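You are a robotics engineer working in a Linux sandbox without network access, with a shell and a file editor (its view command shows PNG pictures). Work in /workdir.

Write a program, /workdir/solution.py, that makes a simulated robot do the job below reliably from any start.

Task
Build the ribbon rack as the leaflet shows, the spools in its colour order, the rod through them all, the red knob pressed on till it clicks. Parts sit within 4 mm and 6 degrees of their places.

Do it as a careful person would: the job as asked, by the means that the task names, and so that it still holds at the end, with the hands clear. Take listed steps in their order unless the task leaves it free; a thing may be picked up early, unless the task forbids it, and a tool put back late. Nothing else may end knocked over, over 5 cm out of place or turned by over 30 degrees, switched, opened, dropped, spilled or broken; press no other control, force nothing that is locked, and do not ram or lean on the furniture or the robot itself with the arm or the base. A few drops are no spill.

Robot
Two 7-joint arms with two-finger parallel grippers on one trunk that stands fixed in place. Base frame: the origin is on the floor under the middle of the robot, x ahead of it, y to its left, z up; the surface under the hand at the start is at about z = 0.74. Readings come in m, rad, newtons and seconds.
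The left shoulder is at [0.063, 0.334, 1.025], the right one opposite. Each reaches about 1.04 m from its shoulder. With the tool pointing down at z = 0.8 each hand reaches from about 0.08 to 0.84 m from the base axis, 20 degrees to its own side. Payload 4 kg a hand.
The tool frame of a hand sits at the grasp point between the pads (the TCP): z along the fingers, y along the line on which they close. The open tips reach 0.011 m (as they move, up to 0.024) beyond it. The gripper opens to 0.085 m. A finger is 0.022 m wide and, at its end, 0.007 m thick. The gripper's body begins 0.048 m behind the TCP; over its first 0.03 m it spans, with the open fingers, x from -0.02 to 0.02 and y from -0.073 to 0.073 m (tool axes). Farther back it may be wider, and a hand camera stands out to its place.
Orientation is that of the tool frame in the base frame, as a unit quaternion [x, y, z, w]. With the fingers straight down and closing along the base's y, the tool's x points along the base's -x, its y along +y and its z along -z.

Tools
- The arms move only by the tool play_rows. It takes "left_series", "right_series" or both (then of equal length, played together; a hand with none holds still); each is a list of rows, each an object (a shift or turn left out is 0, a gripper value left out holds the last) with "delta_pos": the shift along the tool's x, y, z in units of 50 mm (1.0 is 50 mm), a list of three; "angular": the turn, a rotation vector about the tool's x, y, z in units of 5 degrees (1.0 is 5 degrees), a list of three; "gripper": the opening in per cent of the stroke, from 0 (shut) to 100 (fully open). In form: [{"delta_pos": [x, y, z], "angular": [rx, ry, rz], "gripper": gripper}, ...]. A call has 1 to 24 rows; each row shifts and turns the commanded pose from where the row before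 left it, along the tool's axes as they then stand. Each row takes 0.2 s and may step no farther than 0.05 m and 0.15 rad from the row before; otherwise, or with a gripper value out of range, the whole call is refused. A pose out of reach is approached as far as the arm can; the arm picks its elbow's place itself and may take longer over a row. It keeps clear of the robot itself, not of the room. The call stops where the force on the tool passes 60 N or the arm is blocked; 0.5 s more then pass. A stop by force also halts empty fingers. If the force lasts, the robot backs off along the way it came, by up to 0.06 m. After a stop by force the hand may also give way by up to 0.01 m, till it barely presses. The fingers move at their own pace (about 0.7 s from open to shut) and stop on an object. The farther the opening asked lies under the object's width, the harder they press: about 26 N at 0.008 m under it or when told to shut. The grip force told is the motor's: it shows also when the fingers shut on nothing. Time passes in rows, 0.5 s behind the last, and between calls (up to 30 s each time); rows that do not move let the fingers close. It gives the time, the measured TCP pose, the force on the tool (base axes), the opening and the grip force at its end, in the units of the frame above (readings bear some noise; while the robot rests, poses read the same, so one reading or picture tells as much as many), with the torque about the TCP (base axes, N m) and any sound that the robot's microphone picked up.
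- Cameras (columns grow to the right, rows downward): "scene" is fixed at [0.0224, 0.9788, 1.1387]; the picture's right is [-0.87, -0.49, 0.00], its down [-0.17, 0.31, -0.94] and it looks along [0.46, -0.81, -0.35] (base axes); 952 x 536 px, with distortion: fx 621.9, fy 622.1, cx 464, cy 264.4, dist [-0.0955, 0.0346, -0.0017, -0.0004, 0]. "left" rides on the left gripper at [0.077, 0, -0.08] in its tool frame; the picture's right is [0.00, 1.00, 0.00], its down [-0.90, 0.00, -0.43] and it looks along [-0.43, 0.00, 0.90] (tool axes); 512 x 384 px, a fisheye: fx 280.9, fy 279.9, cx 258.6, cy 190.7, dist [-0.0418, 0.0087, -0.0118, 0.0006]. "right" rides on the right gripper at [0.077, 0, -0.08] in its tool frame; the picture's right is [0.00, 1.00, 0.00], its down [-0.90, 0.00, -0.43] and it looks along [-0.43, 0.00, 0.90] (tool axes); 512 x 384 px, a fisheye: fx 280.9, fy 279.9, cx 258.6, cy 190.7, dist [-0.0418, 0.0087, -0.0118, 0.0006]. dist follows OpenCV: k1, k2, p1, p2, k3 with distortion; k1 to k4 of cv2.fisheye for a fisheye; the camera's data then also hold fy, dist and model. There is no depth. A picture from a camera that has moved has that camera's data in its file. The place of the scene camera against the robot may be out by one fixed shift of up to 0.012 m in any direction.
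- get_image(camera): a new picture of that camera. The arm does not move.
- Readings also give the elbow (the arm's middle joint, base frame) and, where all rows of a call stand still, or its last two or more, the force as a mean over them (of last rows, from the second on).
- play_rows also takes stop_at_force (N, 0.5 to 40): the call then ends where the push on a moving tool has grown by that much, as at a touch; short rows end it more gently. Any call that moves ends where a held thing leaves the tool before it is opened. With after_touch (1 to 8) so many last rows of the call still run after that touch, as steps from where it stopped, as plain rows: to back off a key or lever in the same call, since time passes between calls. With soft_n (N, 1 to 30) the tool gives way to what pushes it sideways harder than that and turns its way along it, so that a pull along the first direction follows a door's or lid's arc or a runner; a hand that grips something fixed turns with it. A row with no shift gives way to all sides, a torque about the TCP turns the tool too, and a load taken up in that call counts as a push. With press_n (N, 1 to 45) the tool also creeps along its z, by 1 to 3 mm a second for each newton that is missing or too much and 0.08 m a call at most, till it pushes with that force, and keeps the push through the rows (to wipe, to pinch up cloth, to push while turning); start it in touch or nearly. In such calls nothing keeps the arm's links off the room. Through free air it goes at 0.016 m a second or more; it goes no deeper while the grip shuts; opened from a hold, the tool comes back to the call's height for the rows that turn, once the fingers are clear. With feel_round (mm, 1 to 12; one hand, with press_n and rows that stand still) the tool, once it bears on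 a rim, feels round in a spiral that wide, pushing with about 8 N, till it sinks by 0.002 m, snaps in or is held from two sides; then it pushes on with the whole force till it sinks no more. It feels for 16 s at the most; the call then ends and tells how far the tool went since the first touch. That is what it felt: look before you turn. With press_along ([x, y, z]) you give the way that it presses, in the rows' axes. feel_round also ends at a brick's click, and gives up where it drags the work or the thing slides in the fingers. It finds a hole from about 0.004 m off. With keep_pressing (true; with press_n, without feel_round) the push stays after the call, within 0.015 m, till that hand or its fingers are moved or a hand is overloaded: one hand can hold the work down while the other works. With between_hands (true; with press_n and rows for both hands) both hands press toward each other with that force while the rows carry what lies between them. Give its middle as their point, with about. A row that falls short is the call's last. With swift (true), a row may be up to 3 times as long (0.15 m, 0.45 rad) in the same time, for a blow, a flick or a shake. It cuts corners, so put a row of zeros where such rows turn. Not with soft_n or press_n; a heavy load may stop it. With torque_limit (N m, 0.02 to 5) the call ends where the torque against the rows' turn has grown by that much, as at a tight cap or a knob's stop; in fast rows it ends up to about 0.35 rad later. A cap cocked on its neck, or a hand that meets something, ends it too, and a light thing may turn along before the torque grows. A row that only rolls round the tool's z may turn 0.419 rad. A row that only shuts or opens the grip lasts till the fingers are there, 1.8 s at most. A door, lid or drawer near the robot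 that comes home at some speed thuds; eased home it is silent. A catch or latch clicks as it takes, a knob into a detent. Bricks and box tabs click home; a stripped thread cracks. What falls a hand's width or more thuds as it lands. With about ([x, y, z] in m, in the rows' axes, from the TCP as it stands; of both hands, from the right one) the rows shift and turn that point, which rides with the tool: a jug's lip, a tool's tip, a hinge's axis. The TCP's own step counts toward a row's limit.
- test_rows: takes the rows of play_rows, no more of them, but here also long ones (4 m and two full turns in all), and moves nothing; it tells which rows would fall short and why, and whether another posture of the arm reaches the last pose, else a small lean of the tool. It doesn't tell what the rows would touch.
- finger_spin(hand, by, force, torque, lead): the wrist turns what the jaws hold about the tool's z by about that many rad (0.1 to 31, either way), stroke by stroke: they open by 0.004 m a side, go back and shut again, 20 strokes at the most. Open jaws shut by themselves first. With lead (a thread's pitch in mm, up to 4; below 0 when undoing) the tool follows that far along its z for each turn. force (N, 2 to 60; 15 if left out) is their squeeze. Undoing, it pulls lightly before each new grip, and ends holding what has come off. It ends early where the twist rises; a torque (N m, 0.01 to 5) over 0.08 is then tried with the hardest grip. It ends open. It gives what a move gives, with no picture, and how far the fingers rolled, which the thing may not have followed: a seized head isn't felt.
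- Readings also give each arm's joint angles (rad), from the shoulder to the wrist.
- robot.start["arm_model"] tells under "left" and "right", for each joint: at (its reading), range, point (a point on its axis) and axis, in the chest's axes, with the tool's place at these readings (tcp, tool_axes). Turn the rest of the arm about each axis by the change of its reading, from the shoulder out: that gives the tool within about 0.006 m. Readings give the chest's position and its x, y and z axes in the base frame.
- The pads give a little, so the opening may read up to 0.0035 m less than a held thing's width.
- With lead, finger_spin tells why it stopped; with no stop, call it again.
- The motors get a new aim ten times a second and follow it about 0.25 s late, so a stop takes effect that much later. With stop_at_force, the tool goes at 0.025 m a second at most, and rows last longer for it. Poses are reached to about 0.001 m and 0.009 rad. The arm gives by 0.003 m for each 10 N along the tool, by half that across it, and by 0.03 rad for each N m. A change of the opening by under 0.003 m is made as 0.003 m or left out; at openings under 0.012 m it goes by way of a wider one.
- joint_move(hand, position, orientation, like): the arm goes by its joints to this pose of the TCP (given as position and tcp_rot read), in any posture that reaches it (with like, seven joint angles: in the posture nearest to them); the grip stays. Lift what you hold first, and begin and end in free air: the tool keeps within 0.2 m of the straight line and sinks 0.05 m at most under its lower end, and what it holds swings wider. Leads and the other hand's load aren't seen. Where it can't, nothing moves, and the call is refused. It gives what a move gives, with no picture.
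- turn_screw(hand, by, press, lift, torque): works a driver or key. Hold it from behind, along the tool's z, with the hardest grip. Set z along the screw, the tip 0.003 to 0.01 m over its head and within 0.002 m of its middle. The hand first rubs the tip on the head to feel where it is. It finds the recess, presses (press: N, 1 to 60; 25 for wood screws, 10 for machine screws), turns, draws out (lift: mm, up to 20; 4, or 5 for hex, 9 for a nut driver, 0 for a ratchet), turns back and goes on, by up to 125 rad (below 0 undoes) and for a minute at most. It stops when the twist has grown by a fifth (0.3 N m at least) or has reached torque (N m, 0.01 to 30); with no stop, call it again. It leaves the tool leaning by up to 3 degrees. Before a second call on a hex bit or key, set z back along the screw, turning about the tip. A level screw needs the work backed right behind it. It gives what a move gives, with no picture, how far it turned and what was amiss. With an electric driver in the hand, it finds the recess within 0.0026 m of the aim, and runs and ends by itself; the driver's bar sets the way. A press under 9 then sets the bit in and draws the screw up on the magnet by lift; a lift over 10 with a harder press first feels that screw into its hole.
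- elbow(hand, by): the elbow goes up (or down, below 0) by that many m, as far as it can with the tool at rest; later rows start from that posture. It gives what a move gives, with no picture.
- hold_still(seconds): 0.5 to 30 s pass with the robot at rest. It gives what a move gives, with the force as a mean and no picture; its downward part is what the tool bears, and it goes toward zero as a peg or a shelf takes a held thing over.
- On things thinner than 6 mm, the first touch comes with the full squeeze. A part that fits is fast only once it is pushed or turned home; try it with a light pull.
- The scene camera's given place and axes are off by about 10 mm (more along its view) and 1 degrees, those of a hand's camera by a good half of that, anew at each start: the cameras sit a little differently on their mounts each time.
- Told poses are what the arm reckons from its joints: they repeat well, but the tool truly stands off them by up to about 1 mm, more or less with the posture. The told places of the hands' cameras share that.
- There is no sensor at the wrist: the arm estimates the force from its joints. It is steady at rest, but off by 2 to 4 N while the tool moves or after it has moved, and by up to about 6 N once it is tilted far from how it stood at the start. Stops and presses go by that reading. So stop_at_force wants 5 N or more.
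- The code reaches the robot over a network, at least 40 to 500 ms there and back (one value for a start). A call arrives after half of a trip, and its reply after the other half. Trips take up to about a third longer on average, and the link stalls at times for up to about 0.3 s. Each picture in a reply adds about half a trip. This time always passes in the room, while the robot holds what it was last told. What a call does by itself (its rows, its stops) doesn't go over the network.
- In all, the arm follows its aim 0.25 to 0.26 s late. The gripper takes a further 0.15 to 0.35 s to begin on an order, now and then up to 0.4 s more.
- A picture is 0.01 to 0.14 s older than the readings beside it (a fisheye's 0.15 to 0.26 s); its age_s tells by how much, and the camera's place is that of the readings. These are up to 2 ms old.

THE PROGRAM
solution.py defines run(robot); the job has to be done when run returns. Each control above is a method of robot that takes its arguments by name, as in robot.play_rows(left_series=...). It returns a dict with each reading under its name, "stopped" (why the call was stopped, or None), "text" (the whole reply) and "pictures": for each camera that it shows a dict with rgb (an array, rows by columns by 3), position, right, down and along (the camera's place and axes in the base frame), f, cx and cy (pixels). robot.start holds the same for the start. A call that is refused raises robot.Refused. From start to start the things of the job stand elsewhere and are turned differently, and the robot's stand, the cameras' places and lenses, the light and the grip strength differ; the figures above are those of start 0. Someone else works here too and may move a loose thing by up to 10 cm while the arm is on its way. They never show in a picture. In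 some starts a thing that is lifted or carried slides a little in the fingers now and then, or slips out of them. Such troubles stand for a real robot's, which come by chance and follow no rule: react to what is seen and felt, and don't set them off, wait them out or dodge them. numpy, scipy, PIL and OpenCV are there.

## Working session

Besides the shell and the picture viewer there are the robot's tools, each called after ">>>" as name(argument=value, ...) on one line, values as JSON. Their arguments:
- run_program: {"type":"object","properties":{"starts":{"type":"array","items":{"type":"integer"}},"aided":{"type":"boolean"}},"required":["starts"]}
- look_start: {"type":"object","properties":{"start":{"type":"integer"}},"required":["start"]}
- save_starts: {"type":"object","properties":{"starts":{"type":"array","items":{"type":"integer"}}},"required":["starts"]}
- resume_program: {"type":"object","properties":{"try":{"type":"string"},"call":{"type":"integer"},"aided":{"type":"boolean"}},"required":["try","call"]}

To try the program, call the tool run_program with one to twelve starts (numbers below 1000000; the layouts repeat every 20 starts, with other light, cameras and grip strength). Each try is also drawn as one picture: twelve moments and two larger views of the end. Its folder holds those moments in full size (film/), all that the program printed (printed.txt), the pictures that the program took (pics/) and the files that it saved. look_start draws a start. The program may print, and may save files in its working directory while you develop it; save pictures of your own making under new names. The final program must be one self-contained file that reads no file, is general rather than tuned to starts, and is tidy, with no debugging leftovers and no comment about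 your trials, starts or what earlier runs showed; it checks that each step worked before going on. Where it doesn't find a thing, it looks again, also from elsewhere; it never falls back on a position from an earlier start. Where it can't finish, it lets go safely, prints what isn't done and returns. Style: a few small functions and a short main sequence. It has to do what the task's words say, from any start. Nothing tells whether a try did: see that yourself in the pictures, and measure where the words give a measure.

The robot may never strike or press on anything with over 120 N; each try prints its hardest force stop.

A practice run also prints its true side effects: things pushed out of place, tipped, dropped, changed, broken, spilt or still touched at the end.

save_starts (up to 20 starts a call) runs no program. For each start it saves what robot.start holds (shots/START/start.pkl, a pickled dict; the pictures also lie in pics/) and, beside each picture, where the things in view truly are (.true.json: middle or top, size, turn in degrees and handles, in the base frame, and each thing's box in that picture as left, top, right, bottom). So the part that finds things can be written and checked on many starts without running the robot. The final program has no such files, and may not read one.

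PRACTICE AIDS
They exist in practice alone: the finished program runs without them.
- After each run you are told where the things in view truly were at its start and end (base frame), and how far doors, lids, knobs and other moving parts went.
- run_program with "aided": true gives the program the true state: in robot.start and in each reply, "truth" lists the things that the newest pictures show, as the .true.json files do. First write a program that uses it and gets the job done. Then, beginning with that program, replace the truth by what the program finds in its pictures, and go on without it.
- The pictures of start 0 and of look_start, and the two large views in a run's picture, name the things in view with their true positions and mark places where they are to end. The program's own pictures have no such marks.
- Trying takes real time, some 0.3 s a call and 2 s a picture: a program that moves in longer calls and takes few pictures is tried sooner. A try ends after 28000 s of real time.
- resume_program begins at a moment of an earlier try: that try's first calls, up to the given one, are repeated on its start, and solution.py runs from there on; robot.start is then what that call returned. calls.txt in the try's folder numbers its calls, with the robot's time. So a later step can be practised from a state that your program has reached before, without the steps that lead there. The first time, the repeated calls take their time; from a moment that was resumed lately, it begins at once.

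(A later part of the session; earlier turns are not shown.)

```bash
cd /workdir && wc solution.py && sed -n 1,420p solution.py
```

```text
 1330  7830 63062 solution.py
"""Builds the ribbon rack: ends, spools, guide bars, rod and knob, in the leaflet's order.

Lengths are in mm, angles in degrees, poses are 4x4 matrices in the robot's base frame.
In every part's own frame y runs along the rod (positive to the left) and z is up.
Parts are found by laying models of them on the outlines in the hand cameras' pictures.
A step that goes wrong raises Trouble, and is begun anew from a fresh look at the rack.
"""
import collections
import contextlib
import functools
import itertools
import re
import time

import cv2
import numpy as np
from scipy.ndimage import gaussian_filter1d
from scipy.optimize import minimize
from scipy.spatial import ConvexHull
from scipy.spatial.transform import Rotation

TABLE = 740.0
BOARD, DECK, CLEAR = TABLE + 4.5, TABLE + 14, TABLE + 100
UP = np.array([0.0, 0.0, 1.0])


# ---------------------------------------------------------------- poses

def shift(x=0.0, y=0.0, z=0.0):
    pose = np.eye(4)
    pose[:3, 3] = x, y, z
    return pose


def turn(x=0.0, y=0.0, z=0.0):
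    pose = np.eye(4)
    pose[:3, :3] = cv2.Rodrigues(np.radians([x, y, z]))[0]
    return pose


def nudge(six):
    """The pose that a shift and a rotation vector stand for."""
    return shift(*six[:3]) @ turn(*six[3:6])


def nudged(pose, six):
    """The pose shifted along the base's axes and turned about them, round its own origin."""
    return shift(*(pose[:3, 3] + six[:3])) @ turn(*six[3:6]) @ shift(*-pose[:3, 3]) @ pose


def between(a, b):
    """Pose b in the axes of pose a."""
    return np.linalg.solve(a, b)


def offset(a, b):
    """Shift and rotation vector of pose b in the axes of pose a."""
    pose = between(a, b)
    return np.r_[pose[:3, 3], Rotation.from_matrix(pose[:3, :3]).as_rotvec(degrees=True)]


def carry(pose, points):
    """Where points that ride with this pose lie."""
    return np.asarray(points, float) @ pose[:3, :3].T + pose[:3, 3]


def unit(vectors):
    return vectors / (np.linalg.norm(vectors, axis=-1, keepdims=True) + 1e-12)


def wrap(angle, period=360.0):
    return (angle + period / 2) % period - period / 2


def heading(pose):
    """How far the pose's y axis is turned from the base's, seen from above."""
    return np.degrees(np.arctan2(-pose[0, 1], pose[1, 1]))


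def level(pose, period=360.0):
    return shift(*pose[:3, 3]) @ turn(z=wrap(heading(pose), period))


def pointing_down(position, yaw, lean=0.0):
    """Tool pose with its camera on the right (yaw 90), far (180) or left (270) side."""
    return shift(*position) @ turn(z=yaw) @ turn(y=180 - lean)


def stance(tool):
    """A tool pose's tilt from straight down, as a rotation vector, and its yaw."""
    tilt = unit(np.cross(-UP, tool[:3, 2])) * np.degrees(np.arccos(np.clip(-tool[2, 2], -1, 1)))
    return tilt, heading(turn(*-tilt) @ tool)


def slant(tool):
    return np.linalg.norm(stance(tool)[0])


# ---------------------------------------------------------------- shapes

def box(xs, ys, zs):
    return np.array(list(itertools.product(xs, ys, zs)), float)


def plate(outline, half):
    return np.array([(x, y, z) for x, z in outline for y in (-half, half)], float)


def lathe(*rings, sides=24):
    """The corners of a round solid, from (y, radius) pairs."""
    angles = np.linspace(0, 2 * np.pi, sides, endpoint=False)
    return np.array([(r * np.cos(a), y, r * np.sin(a)) for y, r in rings for a in angles])


class Shape:
    """Convex solids in one colour, and maybe some of card, with points strung along their edges."""

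    def __init__(self, colour, solids, card=(), spacing=2.0, floor=-np.inf):
        self.colour, self.solids = colour, [*solids, *card]
        self.colours = [colour] * len(solids) + ["card"] * len(card)
        self.corners, self.middles = np.vstack(self.solids), np.array([s.mean(axis=0) for s in self.solids])
        self.radius = np.linalg.norm(self.corners, axis=1).max()
        self.long = self.radius > 100
        self.planes, edges = [], []
        for solid in self.solids:
            hull = ConvexHull(solid)
            self.planes.append(np.unique(hull.equations.round(6), axis=0))
            for face, k in itertools.product(range(len(hull.simplices)), range(3)):
                other = hull.neighbors[face, k]
                one, two = hull.equations[[face, other], :3]
                if other > face and one @ two < 0.9999:
                    a, b = solid[np.delete(hull.simplices[face], k)]
                    count = max(1, int(np.linalg.norm(b - a) / spacing))
                    edges += [(a + (b - a) * (i + 0.5) / count, unit(b - a), one, two) for i in range(count)]
        self.points, self.tangents, *self.sides = np.array([e for e in edges if e[0][2] > floor]).transpose(1, 0, 2)

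    def depths(self, pose, eye, rays):
        """How far each ray runs before it meets each of the solids."""
        eye, rays = (eye - pose[:3, 3]) @ pose[:3, :3], rays @ pose[:3, :3]
        depths = np.full((len(self.solids), len(rays)), np.inf)
        near = np.flatnonzero(eye @ eye - (rays @ eye) ** 2 < self.radius ** 2)
        for depth, planes in zip(depths, self.planes) if len(near) else ():
            slope = rays[near] @ planes[:, :3].T + 1e-12
            reach = -(planes[:, :3] @ eye + planes[:, 3]) / slope
            enter = np.where(slope < 0, reach, 0).max(axis=1)
            depth[near] = np.where(enter < np.where(slope > 0, reach, np.inf).min(axis=1), enter, np.inf)
        return depths

    def gap(self, pose, points):
        """About how far each point lies outside the shape."""
        points = (points - pose[:3, 3]) @ pose[:3, :3]
        return np.min([(points @ p[:, :3].T + p[:, 3]).max(axis=1) for p in self.planes], axis=0)


def clearance(shape, pose, other, other_pose):
    """About how near two shapes come to each other."""
    near = shape.gap(pose, other_pose[None, :3, 3])[0] - other.radius
    if near > 5:
        return near
    return min(shape.gap(pose, carry(other_pose, other.points[::3])).min(),
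               other.gap(other_pose, carry(pose, shape.points)).min())


# ---------------------------------------------------------------- the kit and the gripper

def mirrored(solids, axes):
    return solids + [solid * axes for solid in solids]


BASE = Shape("wood", [box((-62, 62), (-112, 112), (-14, 0)), box((-25, 25), (-88, 88), (0, 15))], spacing=3, floor=-1)
END = Shape("wood", [plate([(-37, -26), (37, -26), (37, 4), (26, 30), (13, 38), (-13, 38), (-26, 30), (-37, 4)], 5),
                     box((-20, 20), (-5, 5), (-38, -20)), box((-58, 58), (-5, 5), (-26, -8))]
            + mirrored([box((30, 46), (-5, 5), (-20, 4)), box((52, 58), (-5, 5), (-20, 4))], (-1, 1, 1)))
BAR = Shape("walnut", [box((-2.5, 2.5), (-106, 106), (-1, 11)), box((-2.5, 2.5), (-90, 90), (-11, -1))], spacing=1.5)
ROD = Shape("wood", [lathe((-121, 2.7), (-116.5, 5.5), (100, 5.5)), lathe((97, 13), (119, 13), (121, 11))])
KNOB = Shape("red", [lathe((-12, 9.5), (-8.5, 13), (12, 13))], spacing=1.5)
ORDER = ("pink", "orange", "yellow", "green", "blue", "purple")
SPOOLS = {colour: Shape(colour, [lathe((-10.9, 28.4), (10.9, 28.4), sides=48)],
                        mirrored([lathe((10.9, 29.15), (12, 29.15), sides=48)], (1, -1, 1)), 1.8) for colour in ORDER}
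LEAFLET = Shape("card", [plate([(175, -14), (280, 250), (380, -14)], 220)], spacing=20)
SPARE = Shape("card", [lathe((-12, 29), (12, 29), sides=48)], spacing=1.8)
LENS, WRIST = (77, 0, -80), (0, 0, -310)


def fingertip(width):
    """How far the fingertips reach beyond the TCP at this opening."""
    return np.sqrt(57.15 ** 2 - (width / 2 - 5.2) ** 2) - 33.1


@functools.lru_cache(maxsize=None)
def gripper(width):
    tip, y = fingertip(width), width / 2
    pad = box((-10.6, 10.6), (y, y + 7), (tip - 37, tip))
    back = np.vstack([box((-7, 11.5), (y + 2, y + 8), (tip - 37, tip - 1)), box((7,), (y + 12,), (tip - 2,)),
                      box((-8, 9), (y + 17,), (tip - 38,))])
    link = np.vstack([box((-20.5, 20.5), (y + 1, y + 14), (tip - 38,)), box((-14, 14), (y + 32,), (tip - 45,)),
                      box((-21, 21), (6, 70), (-80,))])
    return Shape("black", mirrored([pad, back, link], (1, -1, 1)), spacing=6)


@functools.lru_cache(maxsize=None)
def whole_hand(width):
    wrist = carry(turn(x=90), lathe((-200, 42), (-78, 42), sides=12))
    palm, camera = box((-20, 20), (-38, 38), (-80, -48)), box((30, 98), (-22, 22), (-115, -70))
    return Shape("black", gripper(width).solids + [wrist, palm, camera], spacing=6)


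Grasp = collections.namedtuple("Grasp", "pose width")


def pinch(point, yaw, width, depth, lean=0.0):
    """A grasp from above whose fingertips reach this far past the point."""
    return Grasp(pointing_down(point, yaw, lean) @ shift(z=depth - fingertip(width)), width)


def across(points, width, depth, facing=0, rolls=(0,)):
    """Grasps from either face, with one finger on the top edge and one on the bottom edge."""
    faces = [shift(*point) @ turn(z=facing) @ turn(x=side + roll)
             for point, side, roll in itertools.product(points, (90, -90), rolls)]
    return [Grasp(face @ pinch((0, 0, 0), yaw, width, depth, lean).pose, width)
            for face, yaw, lean in itertools.product(faces, (0, 180), (0, -20, 20))]


# twins: turns that leave a part as it is; rests: how it can lie; holder: what it is stored in;
# holds: grasps in which it can be fitted; lifts: grasps for when it has fallen over.
Kind = collections.namedtuple("Kind", "round twins rests holder holds lifts")
UPRIGHT, ABOUT_FACE = np.eye(4), turn(z=180)
ROLLS = [turn(y=angle) for angle in range(0, 360, 15)]
KINDS = {
    "end": Kind(False, [UPRIGHT, ABOUT_FACE], [UPRIGHT, turn(x=-90)], box((-26, 26), (-11, 11), (-39.5, -26)),
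                [pinch((0, 0, 38), 180, 10, 33)],
                across([(49, 0, -11)], 30, 8, 0, (0, -15, 15)) + [pinch((x, 0, 4), 180, 10, 20) for x in (-56, 56)]),
    "spool": Kind(True, ROLLS + [ABOUT_FACE], [UPRIGHT, turn(x=90)], box((-24, 24), (-13, 13), (-30.5, -22)),
                  [pinch((0, 0, 0), 270, 58, 17, lean) for lean in (0, -10, -20, -30)],
                  across([(0, 0, 0)], 58, 7) + [pinch((0, 0, 29), 180, 24, 22)]),
    "bar": Kind(False, [UPRIGHT, ABOUT_FACE], [UPRIGHT, turn(y=-90)], box((-7, 7), (-95, 95), (-12.5, -3)),
                [pinch((0, 16, 11), 270, 5, 14)],
                across([(0, y, 0) for y in (-88, -70, -45, 72, 88)], 22, 6, 90, (0, -15, 15))),
    "rod": Kind(True, [UPRIGHT], [UPRIGHT], box((-8, 8), (-80, 80), (-19.5, -15)),
                [pinch((0, 113, 0), 270, 26, 10, 20)], [pinch((0, 25, 0), yaw, 11, 7) for yaw in (90, 270)]),
    "knob": Kind(True, ROLLS, [UPRIGHT, turn(x=90), turn(x=-90)], box((-14, 14), (-8, 8), (-20.5, -10)),
                 [pinch((0, -3, 0), 270, 26, 4.5, lean) for lean in (-5, -20)], across([(0, 0, 0)], 26, 3)),
}


# ---------------------------------------------------------------- seeing

# Hue, its half range, and the range of saturation, once the table is balanced to grey.
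COLOURS = {"wood": (33, 7, 0.28, 0.72), "walnut": (18, 10, 0.2, 0.62), "red": (3, 9, 0.52, 1),
           "pink": (349, 17, 0.22, 0.7), "orange": (22, 7, 0.62, 1), "yellow": (47, 8, 0.5, 1),
           "green": (135, 30, 0.25, 1), "blue": (220, 18, 0.27, 1), "purple": (287, 31, 0.2, 1),
           "card": (36, 20, 0.08, 0.32)}
OVEREXPOSED = {**COLOURS, "wood": (49, 16, 0.15, 0.5), "pink": (340, 20, 0.15, 0.5),
               "orange": (31, 9, 0.53, 1), "yellow": (55, 10, 0.5, 1)}


def sample(image, pixels):
    pixels = pixels.astype(np.float32)
    return cv2.remap(image, pixels[..., 0], pixels[..., 1], cv2.INTER_LINEAR)


def colour_cast(picture):
    """The tint of the nearly grey surfaces that fill most of a picture."""
    flat = cv2.blur(np.float32(picture["rgb"]), (5, 5))[::4, ::4].reshape(-1, 3)
    lit, cast = flat[(flat.min(axis=1) > 50) & (flat.max(axis=1) < 250)], np.ones(3)
    for greyness in (0.65, 0.8):
        grey = lit[(lit / cast).min(axis=1) > greyness * (lit / cast).max(axis=1)]
        cast = np.median(grey / grey.mean(axis=1, keepdims=True), axis=0) if len(grey) > 100 else cast
    return cast


class View:
    """One picture of a hand's fisheye camera, with the place that it was taken from."""

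    def __init__(self, picture, cast, correction, tool, width):
        axes = np.c_[picture["right"], picture["down"], picture["along"]]
        self.told = shift(*1000 * np.asarray(picture["position"]))
        self.told[:3, :3] = Rotation.from_matrix(axes).as_matrix()
        self.camera, self.tool = self.told @ correction, tool
        self.gripper = [(gripper(round(width)), tool)]
        self.focal = np.array([picture["f"], picture["fy"]])
        self.centre = np.array([picture["cx"], picture["cy"]])
        self.lens = np.r_[np.asarray(picture["dist"])[3::-1], 1.0]
        self.rgb = (np.float32(picture["rgb"]) + 1) / np.float32(cast)
        smooth = cv2.GaussianBlur(self.rgb, (0, 0), 0.7)
        self.hsv = cv2.cvtColor(smooth, cv2.COLOR_RGB2HSV)
        self.overexposed = (smooth * cast > 244).any(axis=2)
        saturation, value = self.hsv[..., 1], self.hsv[..., 2]
        self.table = np.float32((saturation < 0.15) & (value > 0.45 * np.percentile(value, 80)))
        self.masks = {}

    def within(self, middle, half, low, high):
        hue, saturation, value = np.moveaxis(self.hsv, -1, 0)
        return (abs(wrap(hue - middle)) < half) & (saturation > low) & (saturation <= high) & (value * saturation > 8)

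    def mask(self, colour):
        """Where the picture has this colour."""
        if colour not in self.masks:
            found = self.within(*COLOURS[colour]) | self.overexposed & self.within(*OVEREXPOSED[colour])
            self.masks[colour] = np.float32(found)
        return self.masks[colour]

    def pixels(self, points, camera=None):
        camera = self.camera if camera is None else camera
        local = (points - camera[:3, 3]) @ camera[:3, :3]
        angle = np.arctan2(np.linalg.norm(local[..., :2], axis=-1), local[..., 2])
        bent = angle * np.polyval(self.lens, np.minimum(angle, 1.15) ** 2)
        return unit(local[..., :2]) * bent[..., None] * self.focal + self.centre

    def brightness(self, points):
        return np.log1p(sample(self.hsv, self.pixels(points))[..., 2])

    def shows(self, pixels):
        size = np.array(self.rgb.shape[1::-1])
        inside = np.all((pixels > 4) & (pixels < size - 5), axis=-1)
        return inside & (np.linalg.norm((pixels - self.centre) / self.focal, axis=-1) < 0.93)


def outline(view, camera, shape, pose, others):
    """The shape's edge points at which its colour is seen to end, their pixels and outward normals."""
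    eye = camera[:3, 3]
    sight = unit((eye - pose[:3, 3]) @ pose[:3, :3] - shape.points)
    one, two = ((side * sight).sum(axis=1) for side in shape.sides)
    rounded = (shape.sides[0] * shape.sides[1]).sum(axis=1) > 0.9
    keep = np.where(rounded, one * two < 0, np.maximum(one, two) > 0.15)
    keep &= view.shows(view.pixels(carry(pose, shape.points), camera))
    points, tangents = carry(pose, shape.points[keep]), shape.tangents[keep] @ pose[:3, :3].T
    distance = np.linalg.norm(points - eye, axis=1)
    step = unit(np.cross(points - eye, tangents)) * distance[:, None] / view.focal[0]
    margin = np.maximum(2.5, 2 * view.focal[0] / distance[:, None])
    rays = np.vstack([unit(points + k * step - eye) for k in (-margin, -0.2, 0.2, margin)])
    things = [(shape, pose)] + others
    depths = np.vstack([np.full((1, len(rays)), 1e6)] + [s.depths(p, eye, rays) for s, p in things])
    first = depths.argmin(axis=0).reshape(4, -1)
    colours = np.array([""] + [colour for s, _ in things for colour in s.colours])[first]
    hidden = (first > len(shape.solids)) & (depths.min(axis=0).reshape(4, -1) < distance)
    rank = ((first > 0) & (first <= len(shape.solids))) * (1 + (colours == shape.colour))
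    seen = (colours[0] == colours[1]) & (colours[1] != colours[2]) & (colours[2] == colours[3])
    seen &= (rank[1] != rank[2]) & ~hidden.any(axis=0)
    pixels = view.pixels(points, camera)
    normals = unit(view.pixels(points + 0.1 * tangents, camera) - pixels)[:, ::-1] * (1, -1)
    outward = view.pixels(points + np.sign(rank[1] - rank[2])[:, None] * step, camera) - pixels
    normals *= np.sign((normals * outward).sum(axis=1))[:, None]
    return shape.points[keep][seen], pixels[seen], normals[seen], np.where(rank[1] > rank[2], *colours[1:3])[seen]


def find_edges(view, pixels, normals, colours, reach):
    """How many pixels along each normal its colour ends, and whether it does."""
    if not len(pixels):
        return np.zeros(0), np.zeros(0, bool)
    steps, rows = np.arange(-reach - 4, reach + 4.1, 0.5), np.arange(len(pixels))
    lines = pixels[:, None] + steps[:, None] * normals[:, None]
    inside = sum(sample(view.mask(colour), lines) * (colours == colour)[:, None] for colour in set(colours))
    light = 255 * (sample(view.rgb, lines) / 255) ** 2.2
    reflection = light[..., 1] < 0.5 * (light[..., 1] * inside).max(axis=1, keepdims=True)
    inside[(colours == "card")[:, None] & reflection] = 0
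    ending = -gaussian_filter1d(inside, 2.5, order=1, mode="nearest")
    rough = (ending * np.exp(-0.3 * (steps / reach) ** 2)).argmax(axis=1)
    beyond = steps - steps[rough, None]
    contrast = unit((light * (-np.sign(beyond) * (abs(beyond) < 2.6))[..., None]).sum(axis=1))
    contrast[colours == "wood"] = 1, 0, -1
    slope = -gaussian_filter1d((light * contrast[:, None]).sum(axis=2), 1.5, order=1, mode="nearest")
    peak = np.where(abs(beyond) <= 1.5, slope, -np.inf).argmax(axis=1).clip(1, len(steps) - 2)
    before, top, after = (slope[rows, peak + k] for k in (-1, 0, 1))
    where = steps[peak] + (0.25 * (after - before) / np.maximum(2 * top - before - after, 1e-6)).clip(-0.5, 0.5)
    return where, (ending[rows, rough] > 0.09) & (top > 0.1) & (abs(where) <= reach)


def fit(model, spread, reaches):
    """Finds the parameters, near zero by their spread, that lay the model's outlines on the pictures' edges.

    model(parameters) lists (view, camera pose, shape, its pose, other shapes with their poses).
    Returns the parameters, and for each entry how many outline points matched and were expected.
    """
    spread = np.asarray(spread, float)
    x = np.zeros(len(spread))
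    for reach in reaches:
        matches, expected = [], []
        for view, camera, shape, pose, others in model(x * spread):
            points, pixels, normals, colours = outline(view, camera, shape, pose, others)
            where, good = find_edges(view, pixels, normals, colours, reach)
            matches.append((points[good], (pixels + where[:, None] * normals)[good], normals[good]))
            expected.append(len(points))

        def misses(x):
            return [((view.pixels(carry(pose, points), camera) - edges) * normals).sum(axis=1)
                    for (view, camera, _, pose, _), (points, edges, normals) in zip(model(x * spread), matches)]

        miss = np.concatenate(misses(x))
        slopes = np.array([(np.concatenate(misses(x + d)) - miss) / 1e-3 for d in 1e-3 * np.eye(len(x))])
        step = np.zeros(len(x))
        for scale in np.linspace(reach, max(0.4, reach / 5), 6):
            weights = 1 / (1 + ((miss + step @ slopes) / scale) ** 2) ** 2
            step = -np.linalg.solve((slopes * weights) @ slopes.T + np.eye(len(x)), (slopes * weights) @ miss + x)
        x = x + step
    return x * spread, np.array([(abs(miss) < 1.2).sum() for miss in misses(x)]), np.array(expected)


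def refine(views, shape, pose, others, spread, reaches):
    """The shape's pose fitted to the pictures, the share of its outline found there, and how much of it is in sight."""
    x, matched, expected = fit(lambda x: [(v, v.camera, shape, nudged(pose, x), others + v.gripper) for v in views],
                               spread, reaches)
    return nudged(pose, x), matched.sum() / max(expected.sum(), 20), expected.sum()


def spread_of(patch):
    """The middle of a patch and the direction of its length."""
    x, y, width, height = cv2.boundingRect(patch.view(np.uint8))
    m = cv2.moments(np.uint8(patch[y:y + height + 1, x:x + width + 1]), True)
    angle = np.degrees(np.arctan2(2 * m["mu11"], m["mu20"] - m["mu02"])) / 2
    return np.array([m["m10"], m["m01"]]) / max(m["m00"], 1) + (x, y), angle


class Plan:
    """A picture laid out over the table at one pixel to the mm, marked where it shows a shape's colours
    and no known thing accounts for them."""
    SIZE = 600
    BARE, COLOUR, CARD, HIDDEN = range(4)
    WORTH = np.array([[0, 0, 0, 0], [-1, 1, -1, 0], [-0.5, -0.5, 0.5, 0]])
```

```bash
cd /workdir && sed -n 420,880p solution.py
```

```text
    def __init__(self, view, spot, shape, others):
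        self.shape, self.eye, self.origin = shape, view.camera[:3, 3], np.r_[spot[:2] - self.SIZE / 2, DECK]
        ys, xs = np.indices((self.SIZE, self.SIZE), np.float32)[:, ::4, ::4]
        points = self.origin + np.dstack([xs + 1.5, ys + 1.5, 0 * xs])
        (fingers, tool), pixels = view.gripper[0], view.pixels(points)
        free = np.isinf(fingers.depths(tool, self.eye, unit(points.reshape(-1, 3) - self.eye))).all(axis=0)
        seen = view.shows(pixels) & free.reshape(xs.shape)
        front_edge = np.cumsum((seen * (sample(view.table, pixels) - 0.4)).sum(axis=0)).argmin()
        seen[:, :front_edge + 3] = False
        unseen = np.kron(~seen, np.ones((4, 4), np.uint8))
        shadows = [(other.colours, self.shadow(pose, other)) for other, pose in others]
        self.marks = np.uint8(sum((shadow for _, shadow in shadows), unseen) > 0) * self.HIDDEN
        for mark, colour in enumerate(dict.fromkeys(shape.colours), self.COLOUR):
            alike = [shadow for colours, shadow in shadows if colour in colours]
            known = cv2.dilate(sum(alike, unseen), np.ones((7, 7))) > 0
            self.marks[known & (self.marks == self.BARE)] = self.HIDDEN
            self.marks[~known & (sample(view.mask(colour), cv2.resize(pixels, known.shape)) > 0.5)] = mark

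    def shadow(self, pose, shape=None):
        """The marks that a shape at this pose would leave."""
        shape, image = shape or self.shape, np.zeros((self.SIZE, self.SIZE), np.uint8)
        for i in np.argsort(-np.linalg.norm(carry(pose, shape.middles) - self.eye, axis=1)):
            rays = carry(pose, shape.solids[i]) - self.eye
            flat = self.eye - self.origin + rays * (DECK - self.eye[2]) / np.minimum(rays[:, 2:], -5)
            mark = self.COLOUR if shape.colours[i] == shape.colour else self.CARD
            cv2.fillConvexPoly(image, cv2.convexHull(np.int32(8 * flat[:, :2])), mark, shift=3)
        return image

    def tally(self, pose):
        """How many pixels of each mark lie where the shape, at this pose, would have each of its own."""
        shadow = self.shadow(pose)
        x, y, width, height = cv2.boundingRect(shadow)
        window = np.s_[y:y + height, x:x + width]
        return np.bincount((4 * shadow[window] + self.marks[window]).ravel(), minlength=12).reshape(3, 4)

    def guesses(self, rests):
        """Poses in which the shape would lie over the largest patches of its colour."""
        mask = cv2.morphologyEx(np.uint8(self.marks == self.COLOUR), cv2.MORPH_OPEN, np.ones((3, 3)))
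        _, labels, stats, _ = cv2.connectedComponentsWithStats(cv2.morphologyEx(mask, cv2.MORPH_CLOSE, np.ones((7, 7))))
        patches = [spread_of(labels == i) for i in np.argsort(-stats[:, 4])[1:5] if stats[i, 4] > 50]
        yaws = range(0, 360, 90 if self.shape.long else 18)
        for (middle, length), rest, yaw in itertools.product(patches, rests, yaws):
            place = self.origin[:2] + middle
            for _ in range(3):
                pose = shift(*place, BOARD - carry(rest, self.shape.corners)[:, 2].min()) @ turn(z=length + yaw) @ rest
                place = place + 0.9 * (middle - spread_of(self.shadow(pose) == self.COLOUR)[0]).clip(-60, 60)
            yield from (shift(*(self.eye - pose[:3, 3]) * share) @ pose for share in (0, 0.08, 0.16))


def search(views, spot, shape, rests, others, hints=()):
    """The pose in which the shape best fits the pictures, and the share of its outline that was found there."""
    plans = [Plan(view, spot, shape, others) for view in views]
    arms = np.array([np.linalg.norm(np.delete(shape.corners, axis, 1), axis=1).max() for axis in range(3)])
    options = {"initial_simplex": np.eye(7, 6, -1) * np.r_[5, 5, 5, np.degrees(6 / arms)], "maxfev": 200}

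    def tally(pose):
        return sum(plan.tally(pose) for plan in plans)

    def loss(x, pose):
        return -(Plan.WORTH * tally(pose @ nudge(x))).sum()

    guesses = [pose for pose in hints if tally(pose)[Plan.COLOUR, Plan.COLOUR] > 100]
    guesses += [pose for plan in plans for pose in plan.guesses(rests)]
    guesses.sort(key=functools.partial(loss, np.zeros(6)))
    best = 0, None, 0
    for _ in range(5):
        if not guesses or best[0] > 0.85:
            break
        first = guesses[0]
        guesses = [g for g in guesses if np.linalg.norm((g - first)[:3, 3]) > 25 or abs(g[:3, 1] @ first[:3, 1]) < 0.9
                   or shape.long and g[:3, 0] @ first[:3, 0] < 0.7]
        pose = first @ nudge(minimize(loss, np.zeros(6), (first,), "Nelder-Mead", options=options).x)
        pose, share, _ = refine(views, shape, pose, others, (3, 3, 3, 8, 8, 8), (5, 3, 2, 2))
        bare, coloured, card, hidden = marks = tally(pose)[Plan.COLOUR]
        askew = min(abs(abs(pose[2, 1]) - abs(rest[2, 1])) for rest in rests)
        score = share - 0.3 * (hidden / max(marks.sum(), 1) + askew)
        if score > best[0] and coloured > 50 + 0.1 * (bare + card) + 0.05 * hidden:
            best = score, pose, share
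    return best[1:]


def lay_flat(views, pose, share, others):
    """The knob's outline says little about its tilt: prefers a pose in which it lies or stands flat."""
    flats = [refine(views, KNOB, shift(*pose[:3, 3]) @ rest, others, (3, 3, 3, 0.03, 0.03, 10), (5, 3, 2, 2))[:2]
             for rest in [turn(z=yaw) for yaw in range(0, 360, 30)] + [turn(x=90), turn(x=-90)]]
    flat = max(flats, key=lambda found: found[1])
    return flat if flat[1] > share - 0.15 else (pose, share)


def search_by_shading(views, base):
    """Finds an end that lies on the base, wood on wood, by its dark hole and the shading along its edges."""
    def brightness(points):
        return np.array([view.brightness(points) for view in views])

    spots = carry(base, box(range(-60, 61, 3), range(-111, 112, 3), range(10, 32, 3)))
    hole, face = (brightness(spots[:, None] + lathe((0, radius), sides=10)[:, [0, 2, 1]]) for radius in (3, 11))
    contrast = np.median(face.min(axis=2) - hole.mean(axis=2), axis=0)
    outward = unit(sum(END.sides) * (1, 0, 1))
    rim = (END.points[:, 1] > 4.9) & (END.gap(UPRIGHT, END.points + 2 * outward) > 1)
    pairs = np.array([END.points[rim] + side * outward[rim] for side in (-1.5, 1.5)])

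    def loss(x, pose):
        return -abs(np.diff(brightness(carry(pose @ nudge(x), pairs)), axis=1)).clip(0, 0.3).mean()

    guesses = [shift(*spots[contrast.argmax()]) @ turn(*tilt) @ turn(z=yaw) @ turn(x=90) @ shift(0, -5, -3.5)
               for tilt in box((-15, 0, 15), (-15, 0, 15), (0,)) for yaw in range(0, 360, 3)]
    pose = min(guesses, key=functools.partial(loss, np.zeros(6)))
    best = minimize(loss, np.zeros(6), (pose,), "Nelder-Mead", options={"initial_simplex": 2 * np.eye(7, 6)})
    return pose @ nudge(best.x) if contrast.max() > 0.6 and best.fun < -0.16 else None


# ---------------------------------------------------------------- moving

class Trouble(Exception):
    """A step did not turn out as it should."""


class Hand:
    """One arm with its gripper and camera."""

    def __init__(self, robot, side, readings):
        self.robot, self.side, self.readings = robot, side, readings
        self.sign = 1 if side == "left" else -1
        self.shoulder = np.array([62.0, 334.0 * self.sign, 1025.0])
        self.correction, self.casts = np.eye(4), []
        self.vantages = itertools.cycle([(0, 290), (0, 100), (-100, 190), (60, 190)])
        self.aim = self.pose
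        self.load, self.heard_click = None, False

    @property
    def pose(self):
        pose = shift(*1000 * np.asarray(self.readings[self.side + "_position"]))
        pose[:3, :3] = Rotation.from_quat(self.readings[self.side + "_tcp_rot"]).as_matrix()
        return pose

    @property
    def position(self):
        return self.pose[:3, 3]

    @property
    def width(self):
        return 1000 * self.readings[self.side + "_grip_width"]

    @property
    def force(self):
        return np.asarray(self.readings[self.side + "_contact_force"])

    def span(self, tool):
        """How far from the shoulder the wrist would be with the tool at this pose."""
        return np.linalg.norm(carry(tool, WRIST) - self.shoulder)

    def bearing(self, tool):
        return np.degrees(np.arctan2(*(tool[:3, 3] - self.shoulder)[1::-1]))

    def twist(self, tool):
        """About how far the wrist would be turned from the middle of its range."""
        return wrap(stance(tool)[1] - self.bearing(tool) - 180)

    def reaches(self, tool):
        return 250 < self.span(tool) < 720 and abs(self.twist(tool)) < 158

    def eased(self, tool):
        """The pose, leant as far as it takes for the arm to reach it with ease."""
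        across = unit(np.cross(tool[:3, 3] - self.shoulder, UP))
        for _ in range(20):
            excess = self.span(tool) - np.clip(self.span(tool), 290, 700)
            tool = nudged(tool, np.r_[0, 0, 0, 2 * across * np.sign(excess)])
        return tool

    def look(self):
        """Takes a picture. Pictures lag behind the readings, so the arm is given time to come to rest."""
        time.sleep(0.4)
        picture = self.robot.get_image(camera=self.side)["pictures"][self.side]
        self.casts.append(colour_cast(picture))
        return View(picture, np.median(self.casts, axis=0), self.correction, self.pose, self.width)

    def look_from(self, tool):
        self.travel(self.eased(tool))
        return self.look()

    def call(self, control, **arguments):
        try:
            self.readings.update(control(**arguments))
        except self.robot.Refused as refusal:
            self.aim = self.pose
            raise Trouble(str(refusal)) from refusal

    def play(self, poses, opening=None, **options):
        """Goes through the poses, one to a row. Returns whether a touch that was asked for stopped it."""
        for first in range(0, len(poses), 24):
            rows = []
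            for pose in poses[first:first + 24]:
                step, self.aim = offset(self.aim, pose).round(5), pose
                rows.append({"delta_pos": (step[:3] / 50).tolist(), "angular": (step[3:] / 5).tolist()})
            if opening is not None:
                rows[0]["gripper"] = float(np.clip(opening / 0.85, 0, 100))
            self.call(self.robot.play_rows, **{self.side + "_series": rows}, **options)
            self.heard_click = bool(re.search("heard:.*(snap|click)", self.readings["text"]))
            stop = self.readings["stopped"] or ""
            if stop or "press_n" in options:
                self.aim = self.pose if "measured one" in stop else shift(*self.position - self.aim[:3, 3]) @ self.aim
            if self.load and (self.width < self.load.grasp.width - 3.5 or "left the tool" in stop):
                self.load.lose(self.pose @ self.load.grip)
                self.grip(self.load.grasp.width + 4)
                raise Trouble("it slipped out of the fingers")
            if stop and not options:
                raise Trouble(stop)
            if stop:
                return True
        return False

    def grip(self, opening):
        self.load = None
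        self.play([self.aim], opening)

    def slide(self, by, pace=30.0, **options):
        """Shifts the tool without turning it, which keeps its orientation exactly."""
        count = max(1, int(np.ceil(np.linalg.norm(by) / pace)))
        return self.play([shift(*np.asarray(by) * (i + 1) / count) @ self.aim for i in range(count)], **options)

    def feel(self, by, force=7.0):
        """Shifts the tool slowly till it touches something."""
        return self.slide(by, 2.5 if np.linalg.norm(by) < 40 else 5.0, stop_at_force=force)

    def settle(self, position, within=0.3):
        """Shifts the tool till it reads this position."""
        for slack in np.linspace(1, 2, 6):
            miss = position - self.position
            if np.linalg.norm(miss) < slack * within:
                return
            self.slide(miss * (1 if np.linalg.norm(miss) > 1 else 0.7), 15)
            if np.linalg.norm(position - self.position) > 4:
                raise Trouble(f"the {self.side} hand is held up")

    def move(self, target, opening=None):
        """Goes straight to a pose. The wrist turns the way that keeps it clear of its stops."""
        for _ in range(3):
            astray = np.linalg.norm(offset(self.aim, self.pose)[3:]) > 1.5
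            self.aim = self.pose if astray else shift(*self.position - self.aim[:3, 3]) @ self.aim
            start, end = (np.r_[tool[:3, 3], stance(tool)[0], self.bearing(tool) + 180 + self.twist(tool)]
                          for tool in (self.aim, target))
            way, tilt, spin = map(np.linalg.norm, np.split(end - start, [3, 6]))
            steps = np.linspace(start, end, int(max(way / (25 if self.load else 40), (tilt + spin) / 8)) + 2)[1:]
            self.play([shift(*s[:3]) @ turn(*s[3:6]) @ pointing_down((0, 0, 0), s[6]) for s in steps], opening)
            miss = offset(target, self.pose)
            if np.linalg.norm(miss[:3]) < 3 and np.linalg.norm(miss[3:]) < 2:
                return
        raise Trouble(f"the {self.side} hand did not get where it should")

    def cruising(self, tool):
        """The pose, raised till the hand and its load clear everything on the table."""
        under = carry(tool @ self.load.grip, self.load.shape.corners) if self.load else carry(tool, [(0, 0, 24)])
        return shift(z=max(0, CLEAR - min(under[:, 2].min(), carry(tool, whole_hand(85).corners)[:, 2].min()))) @ tool

    def rise(self):
        height = self.cruising(self.pose)[2, 3] - self.position[2]
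        if height > 3:
            self.slide(height * UP, 20)

    def tuck(self):
        """Raises the elbow if it has swung out to the side, where it could meet a wall."""
        outward = self.sign * unit(np.cross(UP, carry(self.pose, WRIST) - self.shoulder))
        if (1000 * np.asarray(self.readings[self.side + "_elbow"]) - self.shoulder) @ outward > 50:
            self.call(self.robot.elbow, hand=self.side, by=0.2)

    def travel(self, target):
        """Goes over everything on the table to this pose, or to a point above it. Empty fingers open."""
        if np.linalg.norm(offset(self.cruising(target), self.pose)) > 3 or not self.load and self.width < 80:
            self.rise()
            if not self.load:
                self.tuck()
            self.move(self.cruising(target), None if self.load else 85)

    def align(self, target, within):
        """Goes to a pose, and comes at it anew till it is turned right to within these angles about x, y and z."""
        self.move(target)
        for slack in np.linspace(1, 2, 12):
            miss = offset(target, self.pose)
            if np.all(abs(target[:3, :3] @ miss[3:]) < slack * np.asarray(within)):
                return
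            self.aim = target @ nudge(0.3 * miss)
            self.play([target @ turn(z=1.5), target])

    def close_on(self, target, width):
        """Feels its way in along the fingers and closes them. Returns how far short of the target it stayed."""
        along, opening = target[:3, 2], self.width
        self.settle(target[:3, 3] - 42 * along, 0.5)
        if self.feel(target[:3, 3] - self.position):
            self.slide((fingertip(opening) - fingertip(width) - 1.5) * along)
        short = (target[:3, 3] - self.position) @ along
        if short < 10:
            self.grip(0)
        if not -2 < self.width - width < 2.5:
            self.grip(opening)
            self.slide(-60 * along, 15)
            raise Trouble("the fingers did not close on it")
        return short

    def let_go(self):
        self.grip(self.width + 8)
        self.slide(-60 * self.aim[:3, 2], 15)

    def unwind(self, tool):
        """Goes to a pose in free air, in the posture that is farthest from the joints' stops."""
        self.call(self.robot.joint_move, hand=self.side, position=(tool[:3, 3] / 1000).tolist(),
                  orientation=Rotation.from_matrix(tool[:3, :3]).as_quat().tolist(), like=[0, 0.35, 0, 1.45, 0, 1.4, 0])
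        self.aim = self.pose


# ---------------------------------------------------------------- knowing where things are

# The spread of a pose that can only shift and turn on the table.
FLAT = (5, 5, 0.03, 0.03, 0.03, 4)
# How far from the middle of the work area a searching hand may go, to stay clear of the leaflet and the walls.
FREE_AIR = np.array([(-250, -480), (130, 480)])


class Part:
    """A part of the kit: the hand that fits it, its place on the base, and what is known of it."""

    def __init__(self, name, shape, hand, place):
        self.name, self.shape, self.hand, self.place = name, shape, hand, place
        self.kind = KINDS[name.split()[-1]]
        self.pose = self.last = self.grasp = self.grip = None
        self.holder, self.misses, self.done = [], [], False

    def lose(self, last):
        self.pose, self.last, self.done = None, last, False


class Bench:
    """The two hands, the base and the parts. Searches are aimed at the middle of the work area."""

    def __init__(self, robot):
        readings = dict(robot.start)
        self.hands = self.right, self.left = right, left = Hand(robot, "right", readings), Hand(robot, "left", readings)
        self.base = self.middle = shift(490, 80, DECK)
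        self.ends = [Part(f"{side} end", END, left, shift(0, y, 26)) for side, y in (("right", -96), ("left", 96))]
        spools = [Part(f"{colour} spool", SPOOLS[colour], right, shift(0, 72.5 - 29 * i, 29.5))
                  for i, colour in enumerate(ORDER)]
        self.bars = [Part(f"{side} bar", BAR, left, shift(x, 0, 19)) for side, x in (("far", 49), ("near", -49))]
        self.rod, self.knob = Part("rod", ROD, left, shift(0, 4, 29.5)), Part("knob", KNOB, right, shift(0, -115, 29.5))
        self.parts = self.ends + spools + self.bars + [self.rod, self.knob]
        self.kit = self.parts + [Part("spare spool", SPARE, right, None)]

    def to_do(self):
        return [part for part in self.parts if not part.done]

    def other(self, hand):
        return self.right if hand is self.left else self.left

    def nearer(self, spot):
        return self.left if spot[1] > self.base[1, 3] else self.right

    def bearer(self, part):
        return next((hand for hand in self.hands if hand.load is part), None)

    def where(self, part):
        if self.bearer(part):
            return self.bearer(part).pose @ part.grip
        return self.base @ part.place if part.done else part.pose

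    def astray(self, part):
        """How far the part is from its place, in the rack's axes."""
        return offset(self.base @ part.place, self.where(part))

    def things(self, *but):
        """The shapes and poses of all that is known to be about, but for these."""
        things = [(p.shape, self.where(p)) for p in self.kit if p not in but and p.pose is not None]
        things += [(gripper(round(hand.width)), hand.pose) for hand in self.hands if hand.load]
        return things + ([] if BASE in but else [(BASE, self.base)])

    def unthread(self, hand):
        """Draws a rod or knob that the hand holds on the rack's axis clear along it."""
        if hand.load in (self.rod, self.knob):
            x, y, z = self.astray(hand.load)[:3]
            way = (240 if hand.load is self.rod else 30) - hand.sign * y
            if np.hypot(x, z) < 10 and way > 0:
                hand.slide(way * hand.sign * self.base[:3, 1], 8)

    def park(self, hand, *work):
        """Takes a hand out of the way of the rack, of the other hand and of the place where that is to work."""
        self.unthread(hand)
        y = max(hand.sign * spot[1] for spot in (self.base[:3, 3], self.other(hand).position, *work))
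        hand.travel(hand.eased(pointing_down((490, hand.sign * (round(y, -1) + 300), TABLE + 250), 180)))


def scout(bench, hand):
    """A picture from high up, each time from another place."""
    x, y = next(hand.vantages)
    return hand.look_from(bench.middle @ pointing_down((x, y * hand.sign, 300), 180))


def spot_base(bench, view):
    """Where the base roughly is, by one picture."""
    fitted = [part for part in bench.parts if part.done]
    pose, _ = search([view], bench.middle[:3, 3], BASE, [UPRIGHT], bench.things(BASE, *fitted))
    if pose is None:
        raise Trouble("the base is nowhere to be seen")
    sight = pose[:3, 3] - view.camera[:3, 3]
    return level(shift(*sight * (DECK - pose[2, 3]) / sight[2]) @ pose, 180)


def calibrate(bench, hand):
    """Finds the base, and from several pictures of it how the hand's camera really sits."""
    views = [scout(bench, hand)]
    bench.base = base = spot_base(bench, views[0])
    bench.park(bench.other(hand))
    for yaw, x, y, z in ((180, 0, -70 * hand.sign, 170), (110, -20, -30, 150), (180, -60, 50 * hand.sign, 75),
                         (270, 40, 0, 130), (270, -60, 40, 150)):
        hand.move(hand.eased(pointing_down(base[:3, 3] + (x, y, z), yaw)))
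        views.append(hand.look())

    def model(x):
        return [(v, shift(*x[12 + 3 * i:15 + 3 * i]) @ v.told @ nudge(x), BASE, nudged(base, x[6:]), v.gripper)
                for i, v in enumerate(views)]

    x, matched, expected = fit(model, [6, 6, 6, 0.7, 0.7, 0.7, 9, 9, 0.05, 0.05, 0.05, 3] + [0.3] * 3 * len(views),
                               (25, 20, 12, 6, 3, 2, 2))
    bench.park(hand)
    if np.any(matched < 0.7 * expected):
        raise Trouble("the pictures of the base do not agree")
    hand.correction, bench.base = nudge(x), level(nudged(base, x[6:]))


def sight_base(bench, view):
    """Finds the base anew. Returns how far it has moved."""
    before = bench.base
    pose, share, _ = refine([view], BASE, before, bench.things(BASE), FLAT, (12, 6, 3, 2, 2))
    if share < 0.8:
        bench.base = spot_base(bench, view)
        for reaches in ((25, 20, 12, 6), (12, 6, 3, 2, 2)):
            bench.base, again, _ = refine([view], BASE, bench.base, bench.things(BASE), FLAT, reaches)
        pose, share = (bench.base, again) if again > share + 0.05 else (pose, share)
    bench.base = level(pose)
    if share < 0.6:
        raise Trouble("the base cannot be made out")
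    return np.linalg.norm((pose - before)[:3, 3])


def still_there(bench, part, views):
    """False if the pictures show that the part is not where it should be."""
    there, around = bench.where(part), bench.things(part) + part.holder
    _, share, in_sight = refine(views, part.shape, there, around, (1, 1, 0.3, 1, 1, 1), (3, 2))
    beside, better, _ = refine(views, part.shape, there, around, (5,) * 6, (12, 8, 4, 2))
    way = np.linalg.norm(carry(beside, part.shape.middles) - carry(there, part.shape.middles), axis=1).max()
    return in_sight < 40 or share > 0.25 and (better < share + 0.08 or way < 6)


def identify(bench, part, views, spot):
    """Sets the part's pose if the pictures show it, and notes whether it is in its holder or in its place."""
    if part in bench.ends and near(bench.base, spot):
        part.pose = search_by_shading(views, bench.base)
        if part.pose is not None:
            return
    hints = [part.last] + [bench.base @ shift(0, y, 40) for y in range(-100, 101, 10) if not part.shape.long]
    pose, share = search(views, spot, part.shape, part.kind.rests, bench.things(), hints)
    if part is bench.knob and share:
        pose, share = lay_flat(views, pose, share, bench.things())
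    if share < 0.5 or LEAFLET.gap(bench.middle, pose[None, :3, 3]) < -10:
```

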